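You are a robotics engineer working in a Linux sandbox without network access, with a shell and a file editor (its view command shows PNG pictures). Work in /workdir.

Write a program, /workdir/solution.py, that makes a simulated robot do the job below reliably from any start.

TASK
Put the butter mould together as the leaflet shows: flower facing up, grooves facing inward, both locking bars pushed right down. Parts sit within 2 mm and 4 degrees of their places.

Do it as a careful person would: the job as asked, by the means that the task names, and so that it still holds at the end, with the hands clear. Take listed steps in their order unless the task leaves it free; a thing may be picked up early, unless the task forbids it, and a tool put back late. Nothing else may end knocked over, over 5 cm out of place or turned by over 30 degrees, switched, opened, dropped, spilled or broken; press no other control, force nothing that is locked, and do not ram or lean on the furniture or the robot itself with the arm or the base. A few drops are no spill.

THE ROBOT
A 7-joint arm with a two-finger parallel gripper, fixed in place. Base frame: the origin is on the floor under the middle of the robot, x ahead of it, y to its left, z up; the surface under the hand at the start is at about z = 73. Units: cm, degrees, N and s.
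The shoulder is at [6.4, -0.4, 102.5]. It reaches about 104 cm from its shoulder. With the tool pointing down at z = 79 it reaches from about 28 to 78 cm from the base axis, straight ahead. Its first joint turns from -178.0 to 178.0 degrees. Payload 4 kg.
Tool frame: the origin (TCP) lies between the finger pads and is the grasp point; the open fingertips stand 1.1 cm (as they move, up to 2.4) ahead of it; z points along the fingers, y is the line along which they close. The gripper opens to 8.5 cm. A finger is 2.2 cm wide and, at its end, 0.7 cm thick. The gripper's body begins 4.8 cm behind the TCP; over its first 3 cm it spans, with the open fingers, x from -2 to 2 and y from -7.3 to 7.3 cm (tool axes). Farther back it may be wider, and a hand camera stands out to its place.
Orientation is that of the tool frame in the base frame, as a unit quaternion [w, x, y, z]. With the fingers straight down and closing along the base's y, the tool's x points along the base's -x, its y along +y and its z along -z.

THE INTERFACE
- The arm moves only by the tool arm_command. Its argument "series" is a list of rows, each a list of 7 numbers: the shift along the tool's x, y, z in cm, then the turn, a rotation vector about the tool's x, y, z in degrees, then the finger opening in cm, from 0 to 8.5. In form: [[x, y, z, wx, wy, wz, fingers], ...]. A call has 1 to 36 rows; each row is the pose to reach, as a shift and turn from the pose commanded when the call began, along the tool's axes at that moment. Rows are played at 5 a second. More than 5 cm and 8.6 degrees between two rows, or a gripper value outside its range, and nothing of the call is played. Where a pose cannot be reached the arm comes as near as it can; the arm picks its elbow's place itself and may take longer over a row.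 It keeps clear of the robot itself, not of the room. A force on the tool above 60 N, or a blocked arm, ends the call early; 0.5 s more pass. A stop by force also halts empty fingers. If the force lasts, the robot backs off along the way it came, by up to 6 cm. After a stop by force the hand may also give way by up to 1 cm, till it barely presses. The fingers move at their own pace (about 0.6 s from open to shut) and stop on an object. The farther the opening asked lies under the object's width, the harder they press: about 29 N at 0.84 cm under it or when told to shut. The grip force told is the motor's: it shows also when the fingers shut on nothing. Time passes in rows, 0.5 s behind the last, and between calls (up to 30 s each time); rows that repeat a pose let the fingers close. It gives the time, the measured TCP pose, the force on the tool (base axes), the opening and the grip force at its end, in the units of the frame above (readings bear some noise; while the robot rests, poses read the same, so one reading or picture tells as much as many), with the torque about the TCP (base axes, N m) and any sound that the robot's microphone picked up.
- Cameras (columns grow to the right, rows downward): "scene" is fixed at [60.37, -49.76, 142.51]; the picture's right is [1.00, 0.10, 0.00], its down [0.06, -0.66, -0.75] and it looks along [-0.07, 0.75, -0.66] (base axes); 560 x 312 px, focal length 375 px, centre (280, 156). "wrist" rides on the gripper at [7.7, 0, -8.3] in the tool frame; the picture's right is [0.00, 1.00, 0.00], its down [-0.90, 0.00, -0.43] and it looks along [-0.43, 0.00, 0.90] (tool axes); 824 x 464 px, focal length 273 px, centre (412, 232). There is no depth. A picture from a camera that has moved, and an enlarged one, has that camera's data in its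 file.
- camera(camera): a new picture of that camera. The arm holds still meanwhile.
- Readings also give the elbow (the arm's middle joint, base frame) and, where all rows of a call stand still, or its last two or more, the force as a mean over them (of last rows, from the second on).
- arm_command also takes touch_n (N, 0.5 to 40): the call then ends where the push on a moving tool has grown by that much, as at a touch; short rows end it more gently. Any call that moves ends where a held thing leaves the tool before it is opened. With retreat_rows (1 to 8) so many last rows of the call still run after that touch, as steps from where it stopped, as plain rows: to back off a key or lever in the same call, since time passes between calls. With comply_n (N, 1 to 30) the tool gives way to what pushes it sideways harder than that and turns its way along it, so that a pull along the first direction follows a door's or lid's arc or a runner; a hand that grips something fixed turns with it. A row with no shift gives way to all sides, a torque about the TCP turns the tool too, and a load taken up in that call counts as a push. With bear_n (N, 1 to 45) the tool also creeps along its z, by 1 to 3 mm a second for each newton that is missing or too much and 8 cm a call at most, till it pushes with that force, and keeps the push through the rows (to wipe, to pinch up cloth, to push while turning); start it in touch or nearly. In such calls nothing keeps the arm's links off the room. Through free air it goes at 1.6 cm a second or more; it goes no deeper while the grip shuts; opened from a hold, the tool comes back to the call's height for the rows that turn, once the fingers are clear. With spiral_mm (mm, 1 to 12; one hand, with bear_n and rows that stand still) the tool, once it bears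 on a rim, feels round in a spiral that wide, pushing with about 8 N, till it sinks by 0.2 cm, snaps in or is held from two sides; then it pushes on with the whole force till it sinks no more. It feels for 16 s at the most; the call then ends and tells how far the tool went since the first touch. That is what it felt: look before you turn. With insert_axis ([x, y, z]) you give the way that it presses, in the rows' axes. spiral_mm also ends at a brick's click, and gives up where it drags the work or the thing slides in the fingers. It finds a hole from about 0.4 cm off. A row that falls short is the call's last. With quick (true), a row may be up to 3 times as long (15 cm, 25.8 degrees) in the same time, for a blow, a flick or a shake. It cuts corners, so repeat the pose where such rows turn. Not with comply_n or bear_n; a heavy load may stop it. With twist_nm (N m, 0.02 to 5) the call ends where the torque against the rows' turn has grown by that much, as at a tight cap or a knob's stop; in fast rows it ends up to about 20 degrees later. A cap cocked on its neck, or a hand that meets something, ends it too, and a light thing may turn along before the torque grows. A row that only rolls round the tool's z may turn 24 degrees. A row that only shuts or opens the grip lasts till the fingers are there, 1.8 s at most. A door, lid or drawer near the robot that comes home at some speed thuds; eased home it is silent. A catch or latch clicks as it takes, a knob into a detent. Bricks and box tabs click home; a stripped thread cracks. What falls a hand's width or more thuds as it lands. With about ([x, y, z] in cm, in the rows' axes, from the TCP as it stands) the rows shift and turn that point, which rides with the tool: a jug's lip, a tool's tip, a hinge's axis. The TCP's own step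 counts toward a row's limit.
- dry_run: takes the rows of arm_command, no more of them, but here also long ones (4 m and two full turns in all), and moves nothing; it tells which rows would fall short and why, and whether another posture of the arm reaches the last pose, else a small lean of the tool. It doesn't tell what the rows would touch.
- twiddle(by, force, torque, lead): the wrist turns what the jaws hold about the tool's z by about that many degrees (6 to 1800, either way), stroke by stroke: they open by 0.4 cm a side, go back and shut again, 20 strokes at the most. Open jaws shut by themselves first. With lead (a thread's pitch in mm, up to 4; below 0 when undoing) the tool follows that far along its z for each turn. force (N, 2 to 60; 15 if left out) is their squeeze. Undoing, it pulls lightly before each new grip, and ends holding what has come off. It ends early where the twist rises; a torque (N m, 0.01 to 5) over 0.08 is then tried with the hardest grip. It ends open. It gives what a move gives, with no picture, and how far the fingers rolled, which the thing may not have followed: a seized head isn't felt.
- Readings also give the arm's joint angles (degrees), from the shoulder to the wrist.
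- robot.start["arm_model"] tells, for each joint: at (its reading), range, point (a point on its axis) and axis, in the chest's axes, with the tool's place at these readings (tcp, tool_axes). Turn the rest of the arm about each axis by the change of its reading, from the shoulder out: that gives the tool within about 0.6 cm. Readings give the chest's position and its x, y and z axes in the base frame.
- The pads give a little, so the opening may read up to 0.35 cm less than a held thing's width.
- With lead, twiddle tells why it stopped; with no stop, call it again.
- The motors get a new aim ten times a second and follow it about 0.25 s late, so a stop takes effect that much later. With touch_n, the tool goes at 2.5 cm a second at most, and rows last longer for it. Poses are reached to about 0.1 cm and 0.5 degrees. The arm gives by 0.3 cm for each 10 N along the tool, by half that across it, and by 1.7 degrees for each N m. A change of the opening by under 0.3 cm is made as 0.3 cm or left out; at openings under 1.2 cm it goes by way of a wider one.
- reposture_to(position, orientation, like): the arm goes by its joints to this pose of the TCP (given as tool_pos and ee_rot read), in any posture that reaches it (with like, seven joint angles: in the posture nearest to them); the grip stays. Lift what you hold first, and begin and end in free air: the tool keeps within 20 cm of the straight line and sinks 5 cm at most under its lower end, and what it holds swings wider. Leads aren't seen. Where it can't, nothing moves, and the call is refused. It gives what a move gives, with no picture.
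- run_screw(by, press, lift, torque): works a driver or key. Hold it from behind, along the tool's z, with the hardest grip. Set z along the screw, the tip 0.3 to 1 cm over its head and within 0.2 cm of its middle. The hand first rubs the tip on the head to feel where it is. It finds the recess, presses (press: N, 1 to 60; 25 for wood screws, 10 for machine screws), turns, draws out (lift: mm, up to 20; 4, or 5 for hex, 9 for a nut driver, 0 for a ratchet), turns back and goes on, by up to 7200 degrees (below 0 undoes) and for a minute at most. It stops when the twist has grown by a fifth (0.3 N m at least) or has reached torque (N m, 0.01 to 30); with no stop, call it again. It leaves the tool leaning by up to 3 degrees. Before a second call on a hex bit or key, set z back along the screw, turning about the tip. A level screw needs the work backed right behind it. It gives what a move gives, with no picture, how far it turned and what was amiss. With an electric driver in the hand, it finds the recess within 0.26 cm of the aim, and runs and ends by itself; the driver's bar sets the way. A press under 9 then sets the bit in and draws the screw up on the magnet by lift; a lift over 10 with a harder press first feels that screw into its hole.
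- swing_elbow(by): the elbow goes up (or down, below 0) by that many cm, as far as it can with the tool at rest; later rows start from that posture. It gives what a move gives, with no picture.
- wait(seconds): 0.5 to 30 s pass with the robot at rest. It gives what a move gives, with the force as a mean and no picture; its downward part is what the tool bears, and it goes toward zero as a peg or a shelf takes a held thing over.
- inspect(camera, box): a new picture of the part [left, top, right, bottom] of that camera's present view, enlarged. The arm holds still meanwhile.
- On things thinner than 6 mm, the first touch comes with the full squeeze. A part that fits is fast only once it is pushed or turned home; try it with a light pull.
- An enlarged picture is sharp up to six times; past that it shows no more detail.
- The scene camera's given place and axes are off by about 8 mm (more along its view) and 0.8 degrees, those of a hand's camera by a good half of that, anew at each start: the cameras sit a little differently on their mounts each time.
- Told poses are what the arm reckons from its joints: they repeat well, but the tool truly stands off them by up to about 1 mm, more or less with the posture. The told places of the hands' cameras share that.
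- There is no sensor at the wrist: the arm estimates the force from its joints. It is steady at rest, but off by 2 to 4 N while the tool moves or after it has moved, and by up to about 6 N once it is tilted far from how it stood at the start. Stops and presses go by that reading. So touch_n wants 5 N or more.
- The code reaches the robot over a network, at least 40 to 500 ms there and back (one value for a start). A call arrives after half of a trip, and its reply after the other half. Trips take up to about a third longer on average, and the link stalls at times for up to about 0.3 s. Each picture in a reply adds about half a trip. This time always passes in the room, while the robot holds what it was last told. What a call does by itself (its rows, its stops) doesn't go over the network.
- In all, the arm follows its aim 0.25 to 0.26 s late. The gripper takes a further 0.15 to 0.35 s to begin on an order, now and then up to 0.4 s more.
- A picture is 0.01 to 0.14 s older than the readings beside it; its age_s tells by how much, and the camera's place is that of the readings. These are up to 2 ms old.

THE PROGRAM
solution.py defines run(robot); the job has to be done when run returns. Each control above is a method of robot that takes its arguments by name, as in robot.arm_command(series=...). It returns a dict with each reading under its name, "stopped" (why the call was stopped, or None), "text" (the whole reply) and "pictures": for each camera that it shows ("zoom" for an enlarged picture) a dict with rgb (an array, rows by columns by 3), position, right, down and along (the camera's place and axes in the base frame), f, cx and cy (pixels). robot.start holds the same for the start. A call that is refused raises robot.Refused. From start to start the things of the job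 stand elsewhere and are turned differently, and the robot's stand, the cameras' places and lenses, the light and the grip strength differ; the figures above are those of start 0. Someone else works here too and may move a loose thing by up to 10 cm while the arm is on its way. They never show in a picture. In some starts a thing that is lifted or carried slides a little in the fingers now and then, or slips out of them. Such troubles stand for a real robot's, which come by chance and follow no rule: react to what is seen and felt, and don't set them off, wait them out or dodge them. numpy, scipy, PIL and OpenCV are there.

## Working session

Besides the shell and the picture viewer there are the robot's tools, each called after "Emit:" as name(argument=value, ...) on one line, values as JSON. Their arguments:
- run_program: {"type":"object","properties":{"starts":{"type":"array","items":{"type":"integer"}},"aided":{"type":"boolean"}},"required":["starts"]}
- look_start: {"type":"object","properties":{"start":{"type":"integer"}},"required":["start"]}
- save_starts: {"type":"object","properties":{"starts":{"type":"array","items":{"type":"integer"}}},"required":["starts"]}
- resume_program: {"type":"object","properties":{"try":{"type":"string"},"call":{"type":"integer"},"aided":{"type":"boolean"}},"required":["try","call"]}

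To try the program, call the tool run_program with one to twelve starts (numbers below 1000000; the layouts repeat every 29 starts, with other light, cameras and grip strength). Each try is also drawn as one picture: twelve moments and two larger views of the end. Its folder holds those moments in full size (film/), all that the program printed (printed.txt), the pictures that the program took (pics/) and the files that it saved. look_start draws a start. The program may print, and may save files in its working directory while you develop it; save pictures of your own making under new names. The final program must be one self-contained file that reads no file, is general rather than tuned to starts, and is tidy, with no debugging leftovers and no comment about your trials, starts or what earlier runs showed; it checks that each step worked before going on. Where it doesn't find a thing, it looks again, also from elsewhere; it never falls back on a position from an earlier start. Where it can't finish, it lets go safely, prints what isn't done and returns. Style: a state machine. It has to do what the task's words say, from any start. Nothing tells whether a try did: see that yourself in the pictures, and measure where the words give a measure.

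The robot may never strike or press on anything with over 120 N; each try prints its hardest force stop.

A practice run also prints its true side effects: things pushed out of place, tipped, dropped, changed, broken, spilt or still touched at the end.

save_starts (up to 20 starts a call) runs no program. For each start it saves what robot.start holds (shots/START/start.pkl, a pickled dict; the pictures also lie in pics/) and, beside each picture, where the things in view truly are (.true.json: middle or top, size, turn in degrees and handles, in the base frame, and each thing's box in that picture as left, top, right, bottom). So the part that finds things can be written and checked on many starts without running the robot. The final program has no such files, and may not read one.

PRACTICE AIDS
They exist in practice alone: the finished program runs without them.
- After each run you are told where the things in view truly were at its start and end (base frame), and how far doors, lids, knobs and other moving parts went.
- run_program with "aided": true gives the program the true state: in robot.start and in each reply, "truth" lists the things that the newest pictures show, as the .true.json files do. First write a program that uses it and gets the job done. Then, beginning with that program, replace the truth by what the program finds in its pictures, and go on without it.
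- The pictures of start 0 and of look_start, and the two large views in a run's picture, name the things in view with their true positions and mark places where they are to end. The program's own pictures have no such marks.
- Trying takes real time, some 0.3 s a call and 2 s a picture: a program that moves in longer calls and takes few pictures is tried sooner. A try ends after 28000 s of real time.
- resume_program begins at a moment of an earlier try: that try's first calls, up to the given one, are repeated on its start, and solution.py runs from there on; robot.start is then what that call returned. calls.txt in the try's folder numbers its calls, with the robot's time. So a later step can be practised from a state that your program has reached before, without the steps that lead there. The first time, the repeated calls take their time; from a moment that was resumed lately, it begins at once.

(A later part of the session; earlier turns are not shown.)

```bash
cd /workdir; cat src/1_geometry* src/3_arm*
```

```text
import itertools
from dataclasses import dataclass, replace
from enum import Enum, auto
from functools import lru_cache

import cv2
import numpy as np
from scipy.spatial import cKDTree
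from scipy.spatial.transform import Rotation

# ----------------------------------------------------------------------------
# Poses: 4 x 4 matrices, in cm and degrees
# ----------------------------------------------------------------------------


def pose(shift=(0, 0, 0), turn=(0, 0, 0)):
    """The pose with this shift and this rotation vector."""
    result = np.eye(4)
    result[:3, 3] = shift
    result[:3, :3] = Rotation.from_rotvec(np.array(turn, float), degrees=True).as_matrix()
    return result


def as_vector(p):
    """Shift and rotation vector of a pose, as six numbers."""
    return np.r_[p[:3, 3], Rotation.from_matrix(p[:3, :3]).as_rotvec(degrees=True)]


def inverse(p):
    result = np.eye(4)
    result[:3, :3] = p[:3, :3].T
    result[:3, 3] = -p[:3, :3].T @ p[:3, 3]
    return result


def between(a, b):
    """The step from pose a to pose b, in a's axes, as six numbers."""
    return as_vector(inverse(a) @ b)


def apply(p, points):
    return np.asarray(points, float) @ p[:3, :3].T + p[:3, 3]


def raised(p, height):
    return pose((0, 0, height)) @ p


def bearing(vector):
    return np.degrees(np.arctan2(vector[1], vector[0]))


def turn_onto(a, b):
    """The shortest rotation vector that takes direction a to direction b."""
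    axis = np.cross(a, b)
    return axis / (norm(axis) + 1e-12) * np.degrees(np.arctan2(norm(axis), np.dot(a, b)))


def wrap(angle):
    return (angle + 180) % 360 - 180


def norm(vectors):
    return np.linalg.norm(vectors, axis=-1)


def ramp(value, low, high):
    """0 at low, 1 at high and linear in between."""
    return np.clip((value - low) / (high - low), 0, 1)


# ----------------------------------------------------------------------------
# Shapes: x is along a part, y across it (the way the fingers close), z is up
# ----------------------------------------------------------------------------


def box(length, width, bottom, top, x=0.0, y=0.0):
    return np.array([[x - length / 2, y - width / 2, bottom], [x + length / 2, y + width / 2, top]])


def corners(b):
    return np.array(list(itertools.product(*b.T)))


def box_skin(b, step):
    """Points all over a box's surface."""
    axes = [np.linspace(lo, hi, int(np.ceil((hi - lo) / step)) + 1) for lo, hi in b.T]
    points = np.stack(np.meshgrid(*axes, indexing="ij"), -1).reshape(-1, 3)
    return points[(np.isclose(points, b[0]) | np.isclose(points, b[1])).any(1)]


def box_distance(points, b):
    """Distance of points from a box; negative inside."""
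    outside = np.maximum(b[0] - points, points - b[1])
    return norm(np.maximum(outside, 0)) + np.minimum(outside.max(-1), 0)


def pierced(points, eye, boxes):
    """Which of the lines from the points to the eye pass through one of the boxes."""
    ray = (eye - points + 1e-9)[:, None]
    a = (boxes[:, 0] + 0.015 - points[:, None]) / ray
    b = (boxes[:, 1] - 0.015 - points[:, None]) / ray
    enter, leave = np.minimum(a, b).max(-1), np.maximum(a, b).min(-1)
    return ((leave > enter) & (leave > 0) & (enter < 1)).any(1)


class Shape:
    """Solid boxes less cut boxes, with points along its outer edges and on its faces.

    Annexes are boxes that the hand keeps clear of, but that are not looked for in pictures.
    """

    def __init__(self, name, solids, cuts=(), annexes=(), tone="light", bevel=0.12, step=0.4):
        self.name, self.tone, self.bevel, self.step = name, tone, bevel, step
        self.solids, self.bulk = np.array(solids), list(solids) + list(annexes)
        self.bounds = np.array([self.solids[:, 0].min(0), self.solids[:, 1].max(0)])
        self.centre = self.bounds.mean(0)
        self.size = self.bounds[1] - self.bounds[0]
        every = np.array(list(solids) + list(cuts))
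        grid = [np.unique(every[:, :, axis].round(5)) for axis in range(3)]
        middles = np.stack(np.meshgrid(*[(g[1:] + g[:-1]) / 2 for g in grid], indexing="ij"), -1)
        filled = np.zeros(middles.shape[:3], bool)
        for i, b in enumerate(every):
            filled[box_distance(middles, b) < 0] = i < len(solids)
        self.cells = np.array([[[grid[a][i[a] + k] for a in range(3)] for k in (0, 1)]
                               for i in np.argwhere(filled)])
        self._sample_edges(grid, np.pad(filled, 1).astype(int))
        self._sample_faces()
        self.skin = np.concatenate([box_skin(b, 2 * step) for b in self.solids])

    def contains(self, points):
        points = points[..., None, :]
        return ((points >= self.cells[:, 0]) & (points <= self.cells[:, 1])).all(-1).any(-1)

    def _sample_edges(self, grid, filled):
        samples = []
        for a in range(3):
            b, c = (a + 1) % 3, (a + 2) % 3
            cells = filled.transpose(a, b, c)[1:-1]
            for j, k in itertools.product(range(len(grid[b])), range(len(grid[c]))):
                start = 0
                for around, run in itertools.groupby(cells[:, j:j + 2, k:k + 2].tolist()):
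                    end, around = start + len(list(run)), np.array(around)
                    low, high, start = grid[a][start], grid[a][end], end
                    if around.sum() != 1:
                        continue
                    normals = np.zeros((2, 3))
                    normals[0, b] = around[0].sum() - around[1].sum()
                    normals[1, c] = around[:, 0].sum() - around[:, 1].sum()
                    count, label = max(1, int((high - low) / self.step)), len(samples)
                    for along in np.linspace(low, high, count + 2)[1:-1]:
                        point = np.roll([along, grid[b][j], grid[c][k]], a)
                        samples.append((point, np.eye(3)[a], normals, label))
        self.points, self.tangents, self.normals, self.labels = map(np.array, zip(*samples))

    def _sample_faces(self):
        points, normals = [], []
        for cell, axis, side in itertools.product(self.cells, range(3), (0, 1)):
            lines = [np.linspace(lo, hi, int((hi - lo) / (2 * self.step)) + 3)[1:-1] for lo, hi in cell.T]
            lines[axis] = [cell[side, axis]]
            normal = np.eye(3)[axis] * (2 * side - 1)
            face = np.array(list(itertools.product(*lines)))
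            if box_distance(face[0] + 0.01 * normal, self.cells.transpose(1, 0, 2)).min() > 0:
                points.append(face)
                normals.append(np.tile(normal, (len(face), 1)))
        self.face_points, self.face_normals = np.concatenate(points), np.concatenate(normals)


BASE_TOP, SLOT_DEPTH, SLOT_Y, TENON = 2.2, 1.0, 3.5, 0.6
BOARD_HEIGHT, GROOVE_X, NOTCH_X, NOTCH_DEPTH = 7.2, 5.46, 7.39, 1.0
REST_FLOOR, REST_Y = 0.8, 3.0
SIDES = (-1, 1)

BASE = Shape("base", [box(21.2, 12, 0, BASE_TOP)],
             [box(18.08, 1.48, BASE_TOP - SLOT_DEPTH, BASE_TOP, y=s * SLOT_Y) for s in SIDES]
             + [box(6.08, 3.08, BASE_TOP - 0.8, BASE_TOP)],
             [box(2.2, 2.2, 0, 0.8, y=s * 7.1) for s in SIDES], step=0.5)
FLOWER = Shape("flower block", [box(9.8, 5.5, TENON, 2.2), box(6, 3, 0, TENON)], tone="dark")
LONG = Shape("long board", [box(17.95, 1.4, 0, BOARD_HEIGHT)],
             [box(1.08, 0.5, 0, BOARD_HEIGHT, x=s * GROOVE_X, y=0.45) for s in SIDES]
             + [box(1.28, 1.4, BOARD_HEIGHT - NOTCH_DEPTH, BOARD_HEIGHT, x=s * NOTCH_X) for s in SIDES])
SHORT = Shape("end board", [box(6.5, 1.0, 0, 6.2)], step=0.3)
BAR = Shape("locking bar", [box(11.2, 1.2, 0, 3)],
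            [box(1.48, 1.2, 0, NOTCH_DEPTH, x=s * SLOT_Y) for s in SIDES], tone="dark", step=0.3)
LONG_REST = Shape("rest", [box(10, 9.6, 0, 2.4)], [box(10, 1.56, REST_FLOOR, 2.4, y=s * REST_Y) for s in SIDES])
SHORT_REST = Shape("rest", [box(4.8, 9.5, 0, 2.4)], [box(4.8, 1.16, REST_FLOOR, 2.4, y=s * REST_Y) for s in SIDES])
LEAFLET = Shape("leaflet", [box(42, 0.3, 0.5, 30.5)], annexes=[box(42, 6, 0.5, 28, y=3)],
                tone="any", bevel=0, step=1.2)
LEAFLET_LEAN = 30


class Body:
    """A shape at a pose in the room."""

    def __init__(self, shape, where):
        self.shape, self.pose = shape, where

    @property
    def centre(self):
        return apply(self.pose, self.shape.centre)

    @property
    def corners(self):
        return apply(self.pose, corners(self.shape.bounds))

    @property
    def skin(self):
        return apply(self.pose, self.shape.skin)

    def distance(self, points):
        local = apply(inverse(self.pose), points)
        return np.min([box_distance(local, b) for b in self.shape.bulk], axis=0)

    def overlaps(self, other):
        """Whether the two would have to share the same room."""
        return any(b.shape.contains(apply(inverse(b.pose) @ a.pose, a.shape.face_points - 0.3 * a.shape.face_normals))
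                   .mean() > 0.04 for a, b in ((self, other), (other, self)))

    def hides(self, points, eye):
        to_local = inverse(self.pose)
        points, eye = apply(to_local, points), apply(to_local, eye)
        hidden = pierced(points, eye, self.shape.bounds[None])
        hidden[hidden] = pierced(points[hidden], eye, self.shape.cells)
        return hidden


def fingertip(gap):
    """How far the fingertips stand ahead of the TCP; they swing forward as they shut."""
    return np.sqrt(5.75 ** 2 - (gap / 2 - 0.57) ** 2) - 3.3


def finger_boxes(gap):
    """Pads, knuckles and links of both fingers, in the tool frame; the pads come first."""
    tip, inner = fingertip(gap), gap / 2
    pieces = [(1.1, inner, inner + 0.8, tip - 3.75, tip),
              (1.1, inner + 0.7, inner + 1.4, tip - 3.75, tip - 1.3),
              (1.4, inner + 0.1, inner + 2.2, tip - 5.2, tip - 3.75),
              (1.4, inner + 1.0, inner + 3.2, tip - 5.9, tip - 4.4),
              (2.0, min(inner, 0.7), inner + 1.5, -7.8, tip - 4.6 if gap < 3.5 else -4.8),
              (2.0, inner, inner + 1.5, -7.8, tip - 3.8),
              (1.4, 3.0, max(6.3, inner + 3.2), -9.5, tip - 5.6)]
    return np.array([box(2 * half, high - low, back, front, y=side * (low + high) / 2)
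                     for half, low, high, back, front in pieces for side in SIDES])


HAND_BOXES = np.array([box(4, 8.6, -8.5, -6.2), box(8, 8.6, -15, -8.3), box(9.4, 9.4, -36, -14),
                       box(4.4, 3.2, -11.8, -7.3, x=8.3), box(5, 9.4, -19, -13.5, x=6),
                       box(2.6, 4.4, -14.5, -8.8, x=-4.9)])
HAND_SKIN = np.concatenate([box_skin(b, 1.5) for b in HAND_BOXES])


@lru_cache(maxsize=None)
def hand_skin(gap, pads=True):
    """Points all over the hand, in the tool frame."""
    return np.concatenate([box_skin(b, 0.8) for b in finger_boxes(gap)[0 if pads else 4:]] + [HAND_SKIN])


# ----------------------------------------------------------------------------
# The arm: reach, paths and pictures
# ----------------------------------------------------------------------------

DOWN = pose(turn=(180, 0, 0))
OPEN = 8.5
ROLL_LIMIT = 195


class Trouble(Exception):
    """A step could not be done as planned."""


def tool_pose(position, azimuth, lean=(0, 0, 0)):
    """Fingers down with the camera toward the azimuth, then leant by a level rotation vector."""
    return pose(position, lean) @ pose(turn=(0, 0, azimuth)) @ DOWN


def lean_and_azimuth(tool):
    lean = turn_onto([0, 0, -1], tool[:3, 2])
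    return lean, bearing((pose(turn=-lean) @ tool)[:3, 0])


def withdrawn(tool, distance):
    """The tool moved upward in the plane of its pads."""
    up = np.array([0, 0, 1]) - tool[2, 1] * tool[:3, 1]
    return pose(distance * up / norm(up)) @ tool


def steep(tool):
    """Whether the fingers point downward enough for work on the table."""
    return tool[2, 2] < -0.48 and abs(tool[2, 1]) < 0.72


class Arm:
    """Moves the tool, keeps the newest readings and takes pictures."""

    def __init__(self, robot):
        self.robot, self.opening, self.holding = robot, OPEN, False
        self._note(robot.start)
        self.aim = self.tool
        model = robot.start["arm_model"]
        joints = np.array(model["point"]) + robot.start["chest position"]
        self.shoulder = np.r_[joints[0, :2], joints[1, 2]]
        self.upper_arm, self.forearm = norm(joints[3] - joints[1]), norm(joints[5] - joints[3])
        self.hand_length = norm(np.array(model["tcp"]) - model["point"][5])
        self.camera = Camera("wrist", robot.start["pictures"]["wrist"], self.tool)
        self.scene = Camera("scene", robot.start["pictures"]["scene"])

    def _note(self, reply):
        w, x, y, z = reply["ee_rot"]
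        self.tool = pose(reply["tool_pos"], Rotation.from_quat([x, y, z, w]).as_rotvec(degrees=True))
        self.force, self.gap = np.array(reply["contact_force"]), reply["finger_gap"]
        self.last_joint, self.told_elbow = reply["joint angles"][6], np.array(reply["elbow"])

    # Reach

    def wrist(self, tool):
        return tool[:3, 3] - self.hand_length * tool[:3, 2]

    def elbow(self, tool):
        """Where the elbow is when it is up."""
        line = self.wrist(tool) - self.shoulder
        length = norm(line)
        along = (length ** 2 + self.upper_arm ** 2 - self.forearm ** 2) / (2 * length)
        up = np.cross(np.cross(line, [0, 0, 1]), line)
        height = np.sqrt(max(self.upper_arm ** 2 - along ** 2, 0))
        return self.shoulder + along * line / length + height * up / norm(up)

    def links(self, tool):
        """Points along the middle of the upper arm and the forearm."""
        elbow = self.elbow(tool)
        return np.r_[np.linspace(self.shoulder, elbow, 12), np.linspace(elbow, self.wrist(tool), 10)]

    def reaches(self, tool, spare=0.0):
        line = self.wrist(tool) - self.shoulder
        bend = norm(turn_onto(self.wrist(tool) - self.elbow(tool), tool[:3, 2]))
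        return (norm(line) < self.upper_arm + self.forearm - 0.7 - spare
                and norm(line[:2]) > 23 + 3 * spare and bend < 114 - spare)

    def nearby(self, point):
        """Level shifts toward and away from the shoulder, the shortest first."""
        inward = (self.shoulder - point) * [1, 1, 0]
        return [side * distance * inward / norm(inward) for distance in np.arange(0, 30, 0.5) for side in SIDES]

    def in_reach(self, tool):
        """The pose, moved level as far as needed to reach it."""
        moved = (pose(shift) @ tool for shift in self.nearby(self.wrist(tool)))
        return next((p for p in moved if self.reaches(p, 0.3)), tool)

    def outward(self, point):
        return bearing(point - self.shoulder)

    def roll(self, tool):
        """About the last joint's angle at this pose: 0 with the camera on the side away from the robot."""
        return wrap(lean_and_azimuth(tool)[1] - self.outward(self.wrist(tool)))

    # Paths

    def trace(self, waypoints, stride=2.5):
        """Closely spaced poses from the aim through the waypoints, turning as the last joint allows."""
        poses, roll = [], self.last_joint + wrap(self.roll(self.tool) - self.last_joint)
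        for a, b in zip([self.aim, *waypoints], waypoints):
            (lean_a, azimuth_a), (lean_b, azimuth_b) = lean_and_azimuth(a), lean_and_azimuth(b)
            new_roll = roll + wrap(self.roll(b) - roll)
            if abs(new_roll) > max(ROLL_LIMIT, abs(roll) + 12):
                new_roll -= 360 * np.sign(new_roll)
            turn = new_roll - roll + wrap(self.outward(self.wrist(b)) - self.outward(self.wrist(a)))
            turn += wrap(azimuth_b - azimuth_a - turn)
            shift, lean = b[:3, 3] - a[:3, 3], lean_b - lean_a
            count = int(np.ceil(max(norm(shift) / stride, (abs(turn) + norm(lean)) / 7.5, 0.1)))
            poses += [tool_pose(a[:3, 3] + t * shift, azimuth_a + t * turn, lean_a + t * lean)
                      for t in np.arange(1, count + 1) / count]
            roll = new_roll
        return poses

    def play(self, poses, opening=None, **options):
        """Runs through the poses. Returns why the arm stopped early, or None."""
        self.opening = self.opening if opening is None else float(np.clip(opening, 0, OPEN))
        poses = list(poses)
        while poses:
            rows = [between(self.aim, p) for p in poses[:36]]
            count = next((i for i, row in enumerate(rows) if norm(row[3:]) > 170), len(rows))
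            series = [[*map(float, row), self.opening] for row in rows[:count]]
            reply = self.robot.arm_command(series=series, **options)
            self._note(reply)
            stopped = self._follow(poses[:count], reply["stopped"], in_touch=bool(options))
            if self.holding and self.gap < self.opening + 0.3:
                self.holding = False
                raise Trouble("the part slipped out of the fingers")
            if stopped:
                return stopped
            poses = poses[count:]
        return None

    def _follow(self, poses, stopped, in_touch):
        """Keeps the aim at the pose that the robot takes as commanded, from which the next rows count."""
        miss = between(poses[-1], self.tool)
        if stopped and "row's line" in stopped:
            path = [np.linspace(a, b, 20) for a, b in zip([self.aim, *poses], poses)]
            self.aim = min(np.concatenate(path), key=lambda p: norm(p[:3, 3] - self.tool[:3, 3]))
            self.aim = pose(*as_vector(self.aim).reshape(2, 3))
        elif stopped or norm(miss[:3]) > 2 or norm(miss[3:]) > 4:
            self.aim, stopped = self.tool, stopped or "fell short"
        else:
            share = 0 if in_touch else 1 if norm(miss[:3]) > 0.12 else 0.4
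            self.aim = poses[-1] @ pose(*(share * miss).reshape(2, 3))
        return stopped

    def move(self, *waypoints, stride=2.5, **options):
        poses = self.trace(waypoints, stride)
        return self.play(poses + poses[-1:] * 2, **options)

    def keep_elbow_up(self):
        """The elbow wanders sideways over many moves; this brings it back to where the plans have it."""
        wanted = self.elbow(self.tool)
        if norm(wanted - self.told_elbow) > 10:
            self._note(self.robot.swing_elbow(by=float(max(wanted[2] - self.told_elbow[2], 0) + 2)))
            self.aim = self.tool

    def set_fingers(self, opening):
        self.play([self.aim] * 6, opening)

    def feel_in(self):
        """Lets a part that bears on the rim of its joint feel its way in."""
        self.play([self.aim], bear_n=10, spiral_mm=2.5, insert_axis=(-self.aim[2, :3]).tolist())
        self.aim = self.tool

    def rub(self, shift):
        """Moves by this shift while bearing down, so that what is under the fingertips comes along."""
        self.move(pose(shift) @ self.aim, stride=0.5, bear_n=8)
        self.aim = self.tool

    def true_up(self, target):
        """Gives the tool the target's turn. Small turns come out rough, so it goes by way of a larger one."""
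        for _ in range(5):
            if norm(between(target, self.tool)[3:]) < 0.26:
                break
            self.play([target @ pose(turn=(0.6, 0.6, 0.6))] * 2 + [target] * 3)

    def unturned(self, target, point):
        """The pose that puts this point of the tool frame where the target has it, without any turn."""
        result = self.aim.copy()
        result[:3, 3] = apply(target, point) - self.tool[:3, :3] @ point
        return result

    # Pictures

    def vantage(self, target, eye, roll):
        """A pose within reach, with the camera near the eye, that has the target well clear of the fingers."""
        sight = np.array([-np.sin(np.radians(14)), 0, np.cos(np.radians(14))])
        for shift in self.nearby(eye):
            azimuth = self.outward(eye) + roll
            lean = turn_onto(apply(tool_pose((0, 0, 0), azimuth), sight), target - eye - shift)
            tool = tool_pose(eye + shift, azimuth, lean) @ pose(-self.camera.mount[:3, 3])
            if self.reaches(tool, 1.5):
                return tool
        raise Trouble("no place to look from is within reach")

    def _view(self, camera, points, carrier):
        reply = self.robot.inspect(camera=camera.name, box=camera.window(points, carrier))
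        return View(reply["pictures"]["zoom"], camera)

    def snap(self, points=None):
        """A view of the hand camera; with points, enlarged so that they fill it."""
        view = self._view(self.camera, points, self.tool)
        view.mask_fingers(self.gap)
        return view

    def snap_scene(self, points=None):
        """The same for the fixed camera."""
        view = self._view(self.scene, points, np.eye(4))
        ball = 6.5 * np.array([p / norm(p) for p in box_skin(box(2, 2, -1, 1), 1.0)])
        joints = [self.shoulder, self.told_elbow, self.wrist(self.tool)]
        view.mask([apply(self.tool, corners(b)) for b in (*finger_boxes(self.gap), *HAND_BOXES)]
                  + [np.r_[a + ball, b + ball] for a, b in zip(joints, joints[1:])])
        return view
```

```bash
cd /workdir; cat src/6_job*
```

```text
# ----------------------------------------------------------------------------
# The job, as a state machine
# ----------------------------------------------------------------------------

# Survey stops, in the base's frame: wrist roll, eye, target and whether wide and enlarged pictures are taken.
SURVEY = [(110, (-8, 4), (0, 0), False, True), (15, (-16, 2), (-12, -3), True, False),
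          (0, (0, -14), (0, -3), True, True), (0, (0, 8), (0, 0), True, True),
          (-15, (18, 0), (14, -3), True, False), (-110, (8, 4), (0, 0), False, True)]
EYE_HEIGHT = 42
SEARCH_REACH = 14
MOST_SETBACKS = 24


class State(Enum):
    ORIENT = auto()     # find the base and the leaflet
    CALIBRATE = auto()  # measure the base, the cameras and the loose things
    CHOOSE = auto()     # plan the next move
    APPROACH = auto()   # go over the part and look at it again
    GRASP = auto()
    CARRY = auto()
    ALIGN = auto()      # see how the part sits in the fingers, and bring it over its goal
    LOWER = auto()
    RELEASE = auto()
    PRESS = auto()      # push a locking bar right down
    CHECK = auto()      # see that the part sits at its place
    VERIFY = auto()     # see that the whole mould is right
    DRAG = auto()       # pull a hemmed-in part into the open
    RECOVER = auto()    # after any trouble: empty the hand and lift it clear
    SEARCH = auto()     # find what has moved or fallen
    REPORT = auto()
    DONE = auto()


class Job:
    """Each state is the method of its name, which returns the next state or raises Trouble."""

    def __init__(self, robot):
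        self.robot, self.arm, self.table = robot, Arm(robot), Table()
        self.planner = Planner(self.arm, self.table)
        self.move = self.seat = self.last_seen = None
        self.setbacks, self.misses, self.verified = 0, 0, False

    def run(self, state=State.ORIENT):
        while state is not State.DONE:
            try:
                state = getattr(self, state.name.lower())()
            except (Trouble, self.robot.Refused) as trouble:
                print(f"{state.name.lower()}: {trouble}")
                self.setbacks += 1
                state = State.RECOVER if self.setbacks < MOST_SETBACKS + 4 else State.REPORT

    # Moving and looking

    @property
    def load(self):
        """Points on the held part, in the tool frame."""
        return apply(inverse(self.move.grip), self.move.part.shape.skin) if self.arm.holding else None

    def travel(self, goal, opening=None):
        poses = self.planner.route(goal, self.load)
        stopped = self.arm.play(poses + poses[-1:] * 2, opening)
        if stopped:
            raise Trouble(f"the arm stopped on its way: {stopped}")
        if not self.arm.holding:
            self.arm.keep_elbow_up()

    def lift(self):
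        """Raises the held part until it is free of what it stood in."""
        arm = self.arm
        free = (h for h in (3, 5, 7)
                if self.planner.clearance(raised(arm.aim, h), arm.gap, self.table.bodies, self.load) > 0.4)
        arm.move(arm.in_reach(raised(arm.aim, next(free, 9))), stride=0.6)

    def back_away(self):
        """Takes the open fingers up and off the part."""
        height = self.planner.headroom(self.move.part, self.arm.aim) + 1
        self.arm.move(withdrawn(self.arm.aim, 3), self.arm.in_reach(withdrawn(self.arm.aim, height)), stride=0.8)

    def overviews(self):
        """Views of the whole work place: the first picture, then fresh ones from other poses."""
        arm = self.arm
        yield View(arm.scene.picture, arm.scene)
        yield arm.snap_scene()
        for swing in (0, 20, -40):
            turn = pose(arm.shoulder) @ pose(turn=(0, 0, swing)) @ pose(-arm.shoulder)
            high = raised(arm.aim, max(TABLE_HEIGHT + EYE_HEIGHT - arm.aim[2, 3], 0))
            arm.move(arm.in_reach(high), arm.in_reach(turn @ high))
            yield arm.snap_scene()
            yield arm.snap()

    def look_around(self, centre, reach):
        """Close views of a region of the table from four sides."""
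        arm, axes, views = self.arm, self.table.base.pose[:3, :2], []
        centre = np.r_[centre[:2], self.table.height + 3]
        region = centre + corners(box(2 * reach, 2 * reach, 0, 1))
        for offset in ((-14, 0), (0, -14), (14, 0), (0, 10)):
            self.travel(arm.vantage(centre, centre + axes @ offset + [0, 0, EYE_HEIGHT - 3], 0), OPEN)
            views.append(self.table.meter(arm.snap(region)))
        return views

    def measure_held(self):
        """Sees how the part sits in the fingers. Returns the error of the tool's reading, as a pose."""
        arm, table, move = self.arm, self.table, self.move
        part = move.part
        part.pose = arm.tool @ inverse(move.grip)
        around = np.r_[part.corners, table.base.corners]
        views = self.views = [arm.snap(around), arm.snap_scene(around)]
        table.register(views, others=[part], radii=(0.25, 0.15, 0.1))
        pads = pose((0, 0, fingertip(move.width) - 1.2))
        spread = np.kron(np.eye(2), abs(move.grip[:3, :3])) @ [0.3, 0.08, 0.3, 0.3, 3, 0.4]
        rated = []
        for scope in (1, 3):
            slides = itertools.product(np.arange(-1.5, 1.6, 0.15), np.arange(-0.6, 2.2, 0.15), np.arange(-12, 13, 1.5))
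            slides = sorted(scope * np.array(list(slides)), key=norm)
            poses = [views[0].tool @ pads @ pose((x, 0, z), (0, pitch, 0)) @ inverse(move.grip @ pads)
                     for x, z, pitch in slides]
            part.pose = search_poses(views, part.shape, poses, table.bodies, blur=0.08 * scope)
            table.register(views, {part: spread}, radii=(0.15 * scope, 0.1 * scope, 0.1, 0.07, 0.05, 0.05))
            rated.append((edge_support(views, part, table.bodies), part.pose))
            if rated[-1][0] > 0.8:
                break
        value, part.pose = max(rated, key=lambda pair: pair[0])
        if value < 0.55:
            raise Trouble(f"the {part.shape.name} is not seen in the fingers")
        move.grip = inverse(part.pose) @ views[0].tool
        return arm.tool @ inverse(views[0].tool)

    # Finding things

    def orient(self):
        table = self.table
        for view in self.overviews():
            middle = view.at_heights(view.size / 2, [TABLE_HEIGHT])[0]
            base = table.base = table.spot_base(view, middle, 45)
            if base:
                if base.pose[:3, 1] @ (base.centre - self.arm.shoulder) < 0:
                    base.pose = base.pose @ HALF_TURN
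                table.leaflet = table.spot_leaflet(view)
                if table.leaflet:
                    return State.CALIBRATE
        print("The base and the leaflet were not found.")
        return State.REPORT

    def calibrate(self):
        arm, table = self.arm, self.table
        base, wide, enlarged = table.base.pose, [], []
        for roll, eye, target, take_wide, take_enlarged in SURVEY[::1 if arm.last_joint > 0 else -1]:
            self.travel(arm.vantage(apply(base, (*target, 2)), apply(base, (*eye, EYE_HEIGHT)), roll))
            if take_wide:
                wide.append(arm.snap())
            if take_enlarged:
                enlarged.append(arm.snap(apply(base, corners(BASE.bounds * [1.15, 1.3, 1]))))
        if not table.calibrate_hand(wide + enlarged):
            raise Trouble("the hand camera's pictures of the base do not agree")
        table.loose = []
        table.take_stock([table.meter(view) for view in wide])
        if not any(table.calibrate_scene(view) for view in self.overviews() if view.camera is arm.scene):
            raise Trouble("the fixed camera does not show the base")
        table.chart(wide)
        return State.SEARCH if any(map(table.lacking, ORDER)) else State.CHOOSE

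    def search(self):
        table = self.table
        if self.setbacks >= MOST_SETBACKS:
            return State.REPORT
        spots = [apply(table.base.pose, (x, y, 0)) for y in (-8, 12) for x in (0, 20, -20, 36)]
        spots = [spot for spot in spots if table.margin(spot) > 1 and table.leaflet.distance(spot) > 4]
        if self.last_seen is not None:
            spots = [self.last_seen] + sorted(spots, key=lambda spot: norm(spot - self.last_seen))
        for spot in spots:
            self.views = self.look_around(spot, SEARCH_REACH + 4)
            table.revise(self.views, spot, SEARCH_REACH)
            if not any(map(table.lacking, ORDER)):
                break
        return State.CHOOSE

    # Putting a part in

    def choose(self):
        table, planner, shape = self.table, self.planner, self.table.due
        if shape is None:
            return State.VERIFY
        for part in table.loose:
            if part.shape is shape and table.seated(part):
                table.loose.remove(part)
                table.placed.append(part)
                return State.PRESS if shape is BAR else State.CHOOSE
        parts = table.next_parts()
        if not parts:
            self.setbacks += MOST_SETBACKS // 4
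            raise Trouble(f"no {shape.name} was found")
        if len(planner.failed) > 2:
            return State.DRAG
        due = [b for b in parts if b.shape is shape]
        self.move = (due and planner.fitting(due)) or next(filter(None, map(planner.shifting, parts)), None)
        if not self.move:
            return State.DRAG
        self.last_seen = self.move.part.centre
        return State.APPROACH

    def drag(self):
        arm, part = self.arm, self.table.next_parts()[0]
        self.move, self.last_seen, self.planner.failed = None, part.centre, []
        self.setbacks += 2
        touch, shift = self.planner.dragging(part)
        self.travel(arm.in_reach(raised(touch, self.planner.headroom(part, touch))), 0)
        arm.move(raised(touch, 1.5), stride=0.8, touch_n=8)
        arm.move(raised(touch, -1), stride=0.25, touch_n=6)
        arm.rub(shift)
        arm.move(arm.in_reach(raised(arm.aim, self.planner.headroom(part, arm.aim))), stride=0.8)
        part.pose = pose(shift) @ part.pose
        self.last_seen = part.centre
        return State.SEARCH

    def approach(self):
        arm, table, move = self.arm, self.table, self.move
        part = move.part
        self.planner.failed.append(move.pick)
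        self.travel(arm.in_reach(withdrawn(move.pick, self.planner.headroom(part, move.pick))), move.opening)
        self.planner.failed.pop()
        view = table.meter(arm.snap())
        self.views = [view]
        seen = table.refind(part, view)
        if seen is None:
            table.loose.remove(part)
            raise Trouble(f"the {part.shape.name} is not where it was")
        change = between(part.pose, seen)
        part.pose = arm.tool @ inverse(view.tool) @ seen
        return State.GRASP if norm(change[:3]) < 0.5 and norm(change[3:]) < 4 else State.CHOOSE

    def grasp(self):
        arm, move = self.arm, self.move
        self.planner.failed.append(move.pick)
        if arm.move(withdrawn(move.pick, 3), move.pick, stride=1.0, touch_n=10) and norm(
                between(arm.tool, move.pick)[:3]) > 0.25:
            raise Trouble(f"the fingers met something on their way to the {move.part.shape.name}")
        arm.set_fingers(move.width - 1.2)
        if abs(arm.gap - move.width) > 0.3:
            raise Trouble(f"the fingers did not close on the {move.part.shape.name}")
        arm.holding, self.planner.failed, self.planner.drags = True, [], []
        move.grip = move.grip @ inverse(move.pick) @ arm.tool
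        self.table.loose.remove(move.part)
        self.lift()
        return State.CARRY

    def carry(self):
        move = self.move
        self.travel(self.arm.in_reach(raised(move.goal, move.entry + 3.2) @ move.grip))
        self.misses = 0
        return State.ALIGN

    def align(self):
        arm, move = self.arm, self.move
        for _ in range(5):
            misreading = self.measure_held()
            if move.into_mould:
                move.goal = self.table.place_of(move.part)
            self.seat = misreading @ move.goal @ move.grip
            hover = raised(self.seat, move.entry + 0.6)
            step = between(arm.tool, hover)
            if norm(step[:3]) < 0.4 and norm(step[3:]) < 1.2:
                arm.true_up(hover)
                return State.LOWER
            if not arm.reaches(hover, -0.5) or self.planner.clearance(
                    raised(self.seat, move.let_go), move.width, self.table.bodies) < -0.15:
                raise Trouble(f"the {move.part.shape.name} sits badly in the fingers")
            arm.move(raised(hover, max(arm.tool[2, 3] - hover[2, 3], 0)), hover, stride=0.6, touch_n=12)
        raise Trouble(f"the {move.part.shape.name} does not come to rest over its goal")

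    def lower(self):
        arm, move = self.arm, self.move
        seat = arm.unturned(self.seat, inverse(move.grip)[:3, 3])
        bottom = raised(seat, move.let_go - (0.1 if move.into_mould else 0.25))

        def height():
            return arm.tool[2, 3] - seat[2, 3]

        arm.move(raised(seat, move.entry + 0.3), bottom, stride=0.25, touch_n=6)
        if move.let_go + 0.2 < height() < move.entry - 0.3:
            arm.move(bottom, stride=0.25, touch_n=12)
        if move.let_go + 0.2 < height() < move.entry + 0.2:
            arm.feel_in()
        if height() < move.let_go + 0.2:
            return State.RELEASE
        self.misses += 1
        arm.move(raised(seat, max(move.entry, height()) + 0.7), stride=0.5)
        if self.misses > 4:
            self.table.loose = [b for b in self.table.loose if b.shape is not move.part.shape]
            raise Trouble(f"the {move.part.shape.name} does not go down")
        return State.ALIGN

    def release(self):
        arm, move = self.arm, self.move
        move.part.pose, arm.holding = arm.tool @ inverse(move.grip), False
        arm.set_fingers(move.width + 0.8)
        self.back_away()
        self.last_seen = move.part.centre
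        if not move.into_mould:
            move.part.pose = look_alikes(move.part.shape, move.part.pose)[0]
            self.table.loose.append(move.part)
            self.setbacks += 1
            return State.SEARCH
        move.part.pose = move.goal
        self.table.placed.append(move.part)
        return State.PRESS if move.part.shape is BAR else State.CHECK

    def press(self):
        arm, bar = self.arm, self.table.placed[-1]
        home = self.planner.pressing(bar)
        if norm(between(arm.tool, home)[3:]) > 20 or norm(between(arm.tool, home)[:3]) > 8:
            self.travel(arm.in_reach(raised(home, 4)))
        arm.set_fingers(0)
        for force in (20, 35):
            arm.move(raised(home, 2), stride=0.8)
            arm.move(raised(home, -force / 20), stride=0.25, touch_n=force)
            if arm.tool[2, 3] - home[2, 3] < 0.15:
                break
        arm.move(arm.in_reach(raised(home, 4)), stride=0.8)
        arm.set_fingers(3)
        return State.CHECK

    def check(self):
        arm, table = self.arm, self.table
        mould = np.concatenate([b.corners for b in table.placed + [table.base]])
        views = self.views = [arm.snap(mould), arm.snap_scene(mould)]
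        part = table.placed.pop()
        table.register(views, others=[part], slack=4, radii=(0.25, 0.15, 0.1))
        heights = [raised(table.place_of(part), height) for height in np.arange(0, 2, 0.1)]
        part.pose = search_poses(views, part.shape, heights, table.bodies, blur=0.08)
        table.register(views, {part: [0.2] * 3 + [1.5] * 3})
        if not table.seated(part) or support(views, part, table.bodies) < 0.7:
            table.loose.append(part)
            self.last_seen = part.centre
            raise Trouble(f"the {part.shape.name} does not sit at its place")
        table.placed.append(part)
        return State.CHOOSE

    # Ending

    def verify(self):
        table = self.table
        views = self.views = self.look_around(table.base.centre, 13)
        table.register(views, slack=4)
        amiss = [b for b in table.placed if not table.seated(b) or support(views, b, table.without(b)) < 0.5]
        if amiss and all(b in table.topmost for b in amiss):
            table.placed = [b for b in table.placed if b not in amiss]
            table.loose += amiss
            raise Trouble("a locking bar is not right down")
        for part in amiss:
            print(f"A {part.shape.name} is not seen at its place, and later parts shut it in.")
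        self.verified = not amiss
        return State.REPORT

    def recover(self):
        arm, move = self.arm, self.move
        if arm.holding:
            if move.into_mould:
                self.lift()
                self.move = self.planner.setting_down([(0, move)]) or move
                if self.move is not move:
                    return State.CARRY
            move.into_mould = False
            arm.move(raised(arm.aim, self.table.height - arm.aim[2, 3]), stride=0.5, touch_n=6)
            return State.RELEASE
        if move and move.part not in self.table.bodies and arm.opening < move.width:
            self.last_seen = apply(arm.tool @ inverse(move.grip), move.part.shape.centre)
        elif move and arm.opening < move.width:
            arm.set_fingers(move.opening)
        height = TABLE_HEIGHT + 20 - self.planner.lowest(arm.tool)
        if height > 0:
            arm.move(withdrawn(arm.aim, min(height, 3)), arm.in_reach(withdrawn(arm.aim, height)), stride=1.5)
        if self.setbacks >= MOST_SETBACKS:
            return State.REPORT
        return State.SEARCH if self.table.off_top else State.ORIENT

    def report(self):
        left = list(ORDER)
        for part in self.table.placed:
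            left.remove(part.shape)
        if self.verified:
            print("The butter mould is put together.")
        else:
            print("Not done:", ", ".join(shape.name for shape in left) or "the mould did not pass its last check")
        return State.DONE


def run(robot):
    Job(robot).run()
```

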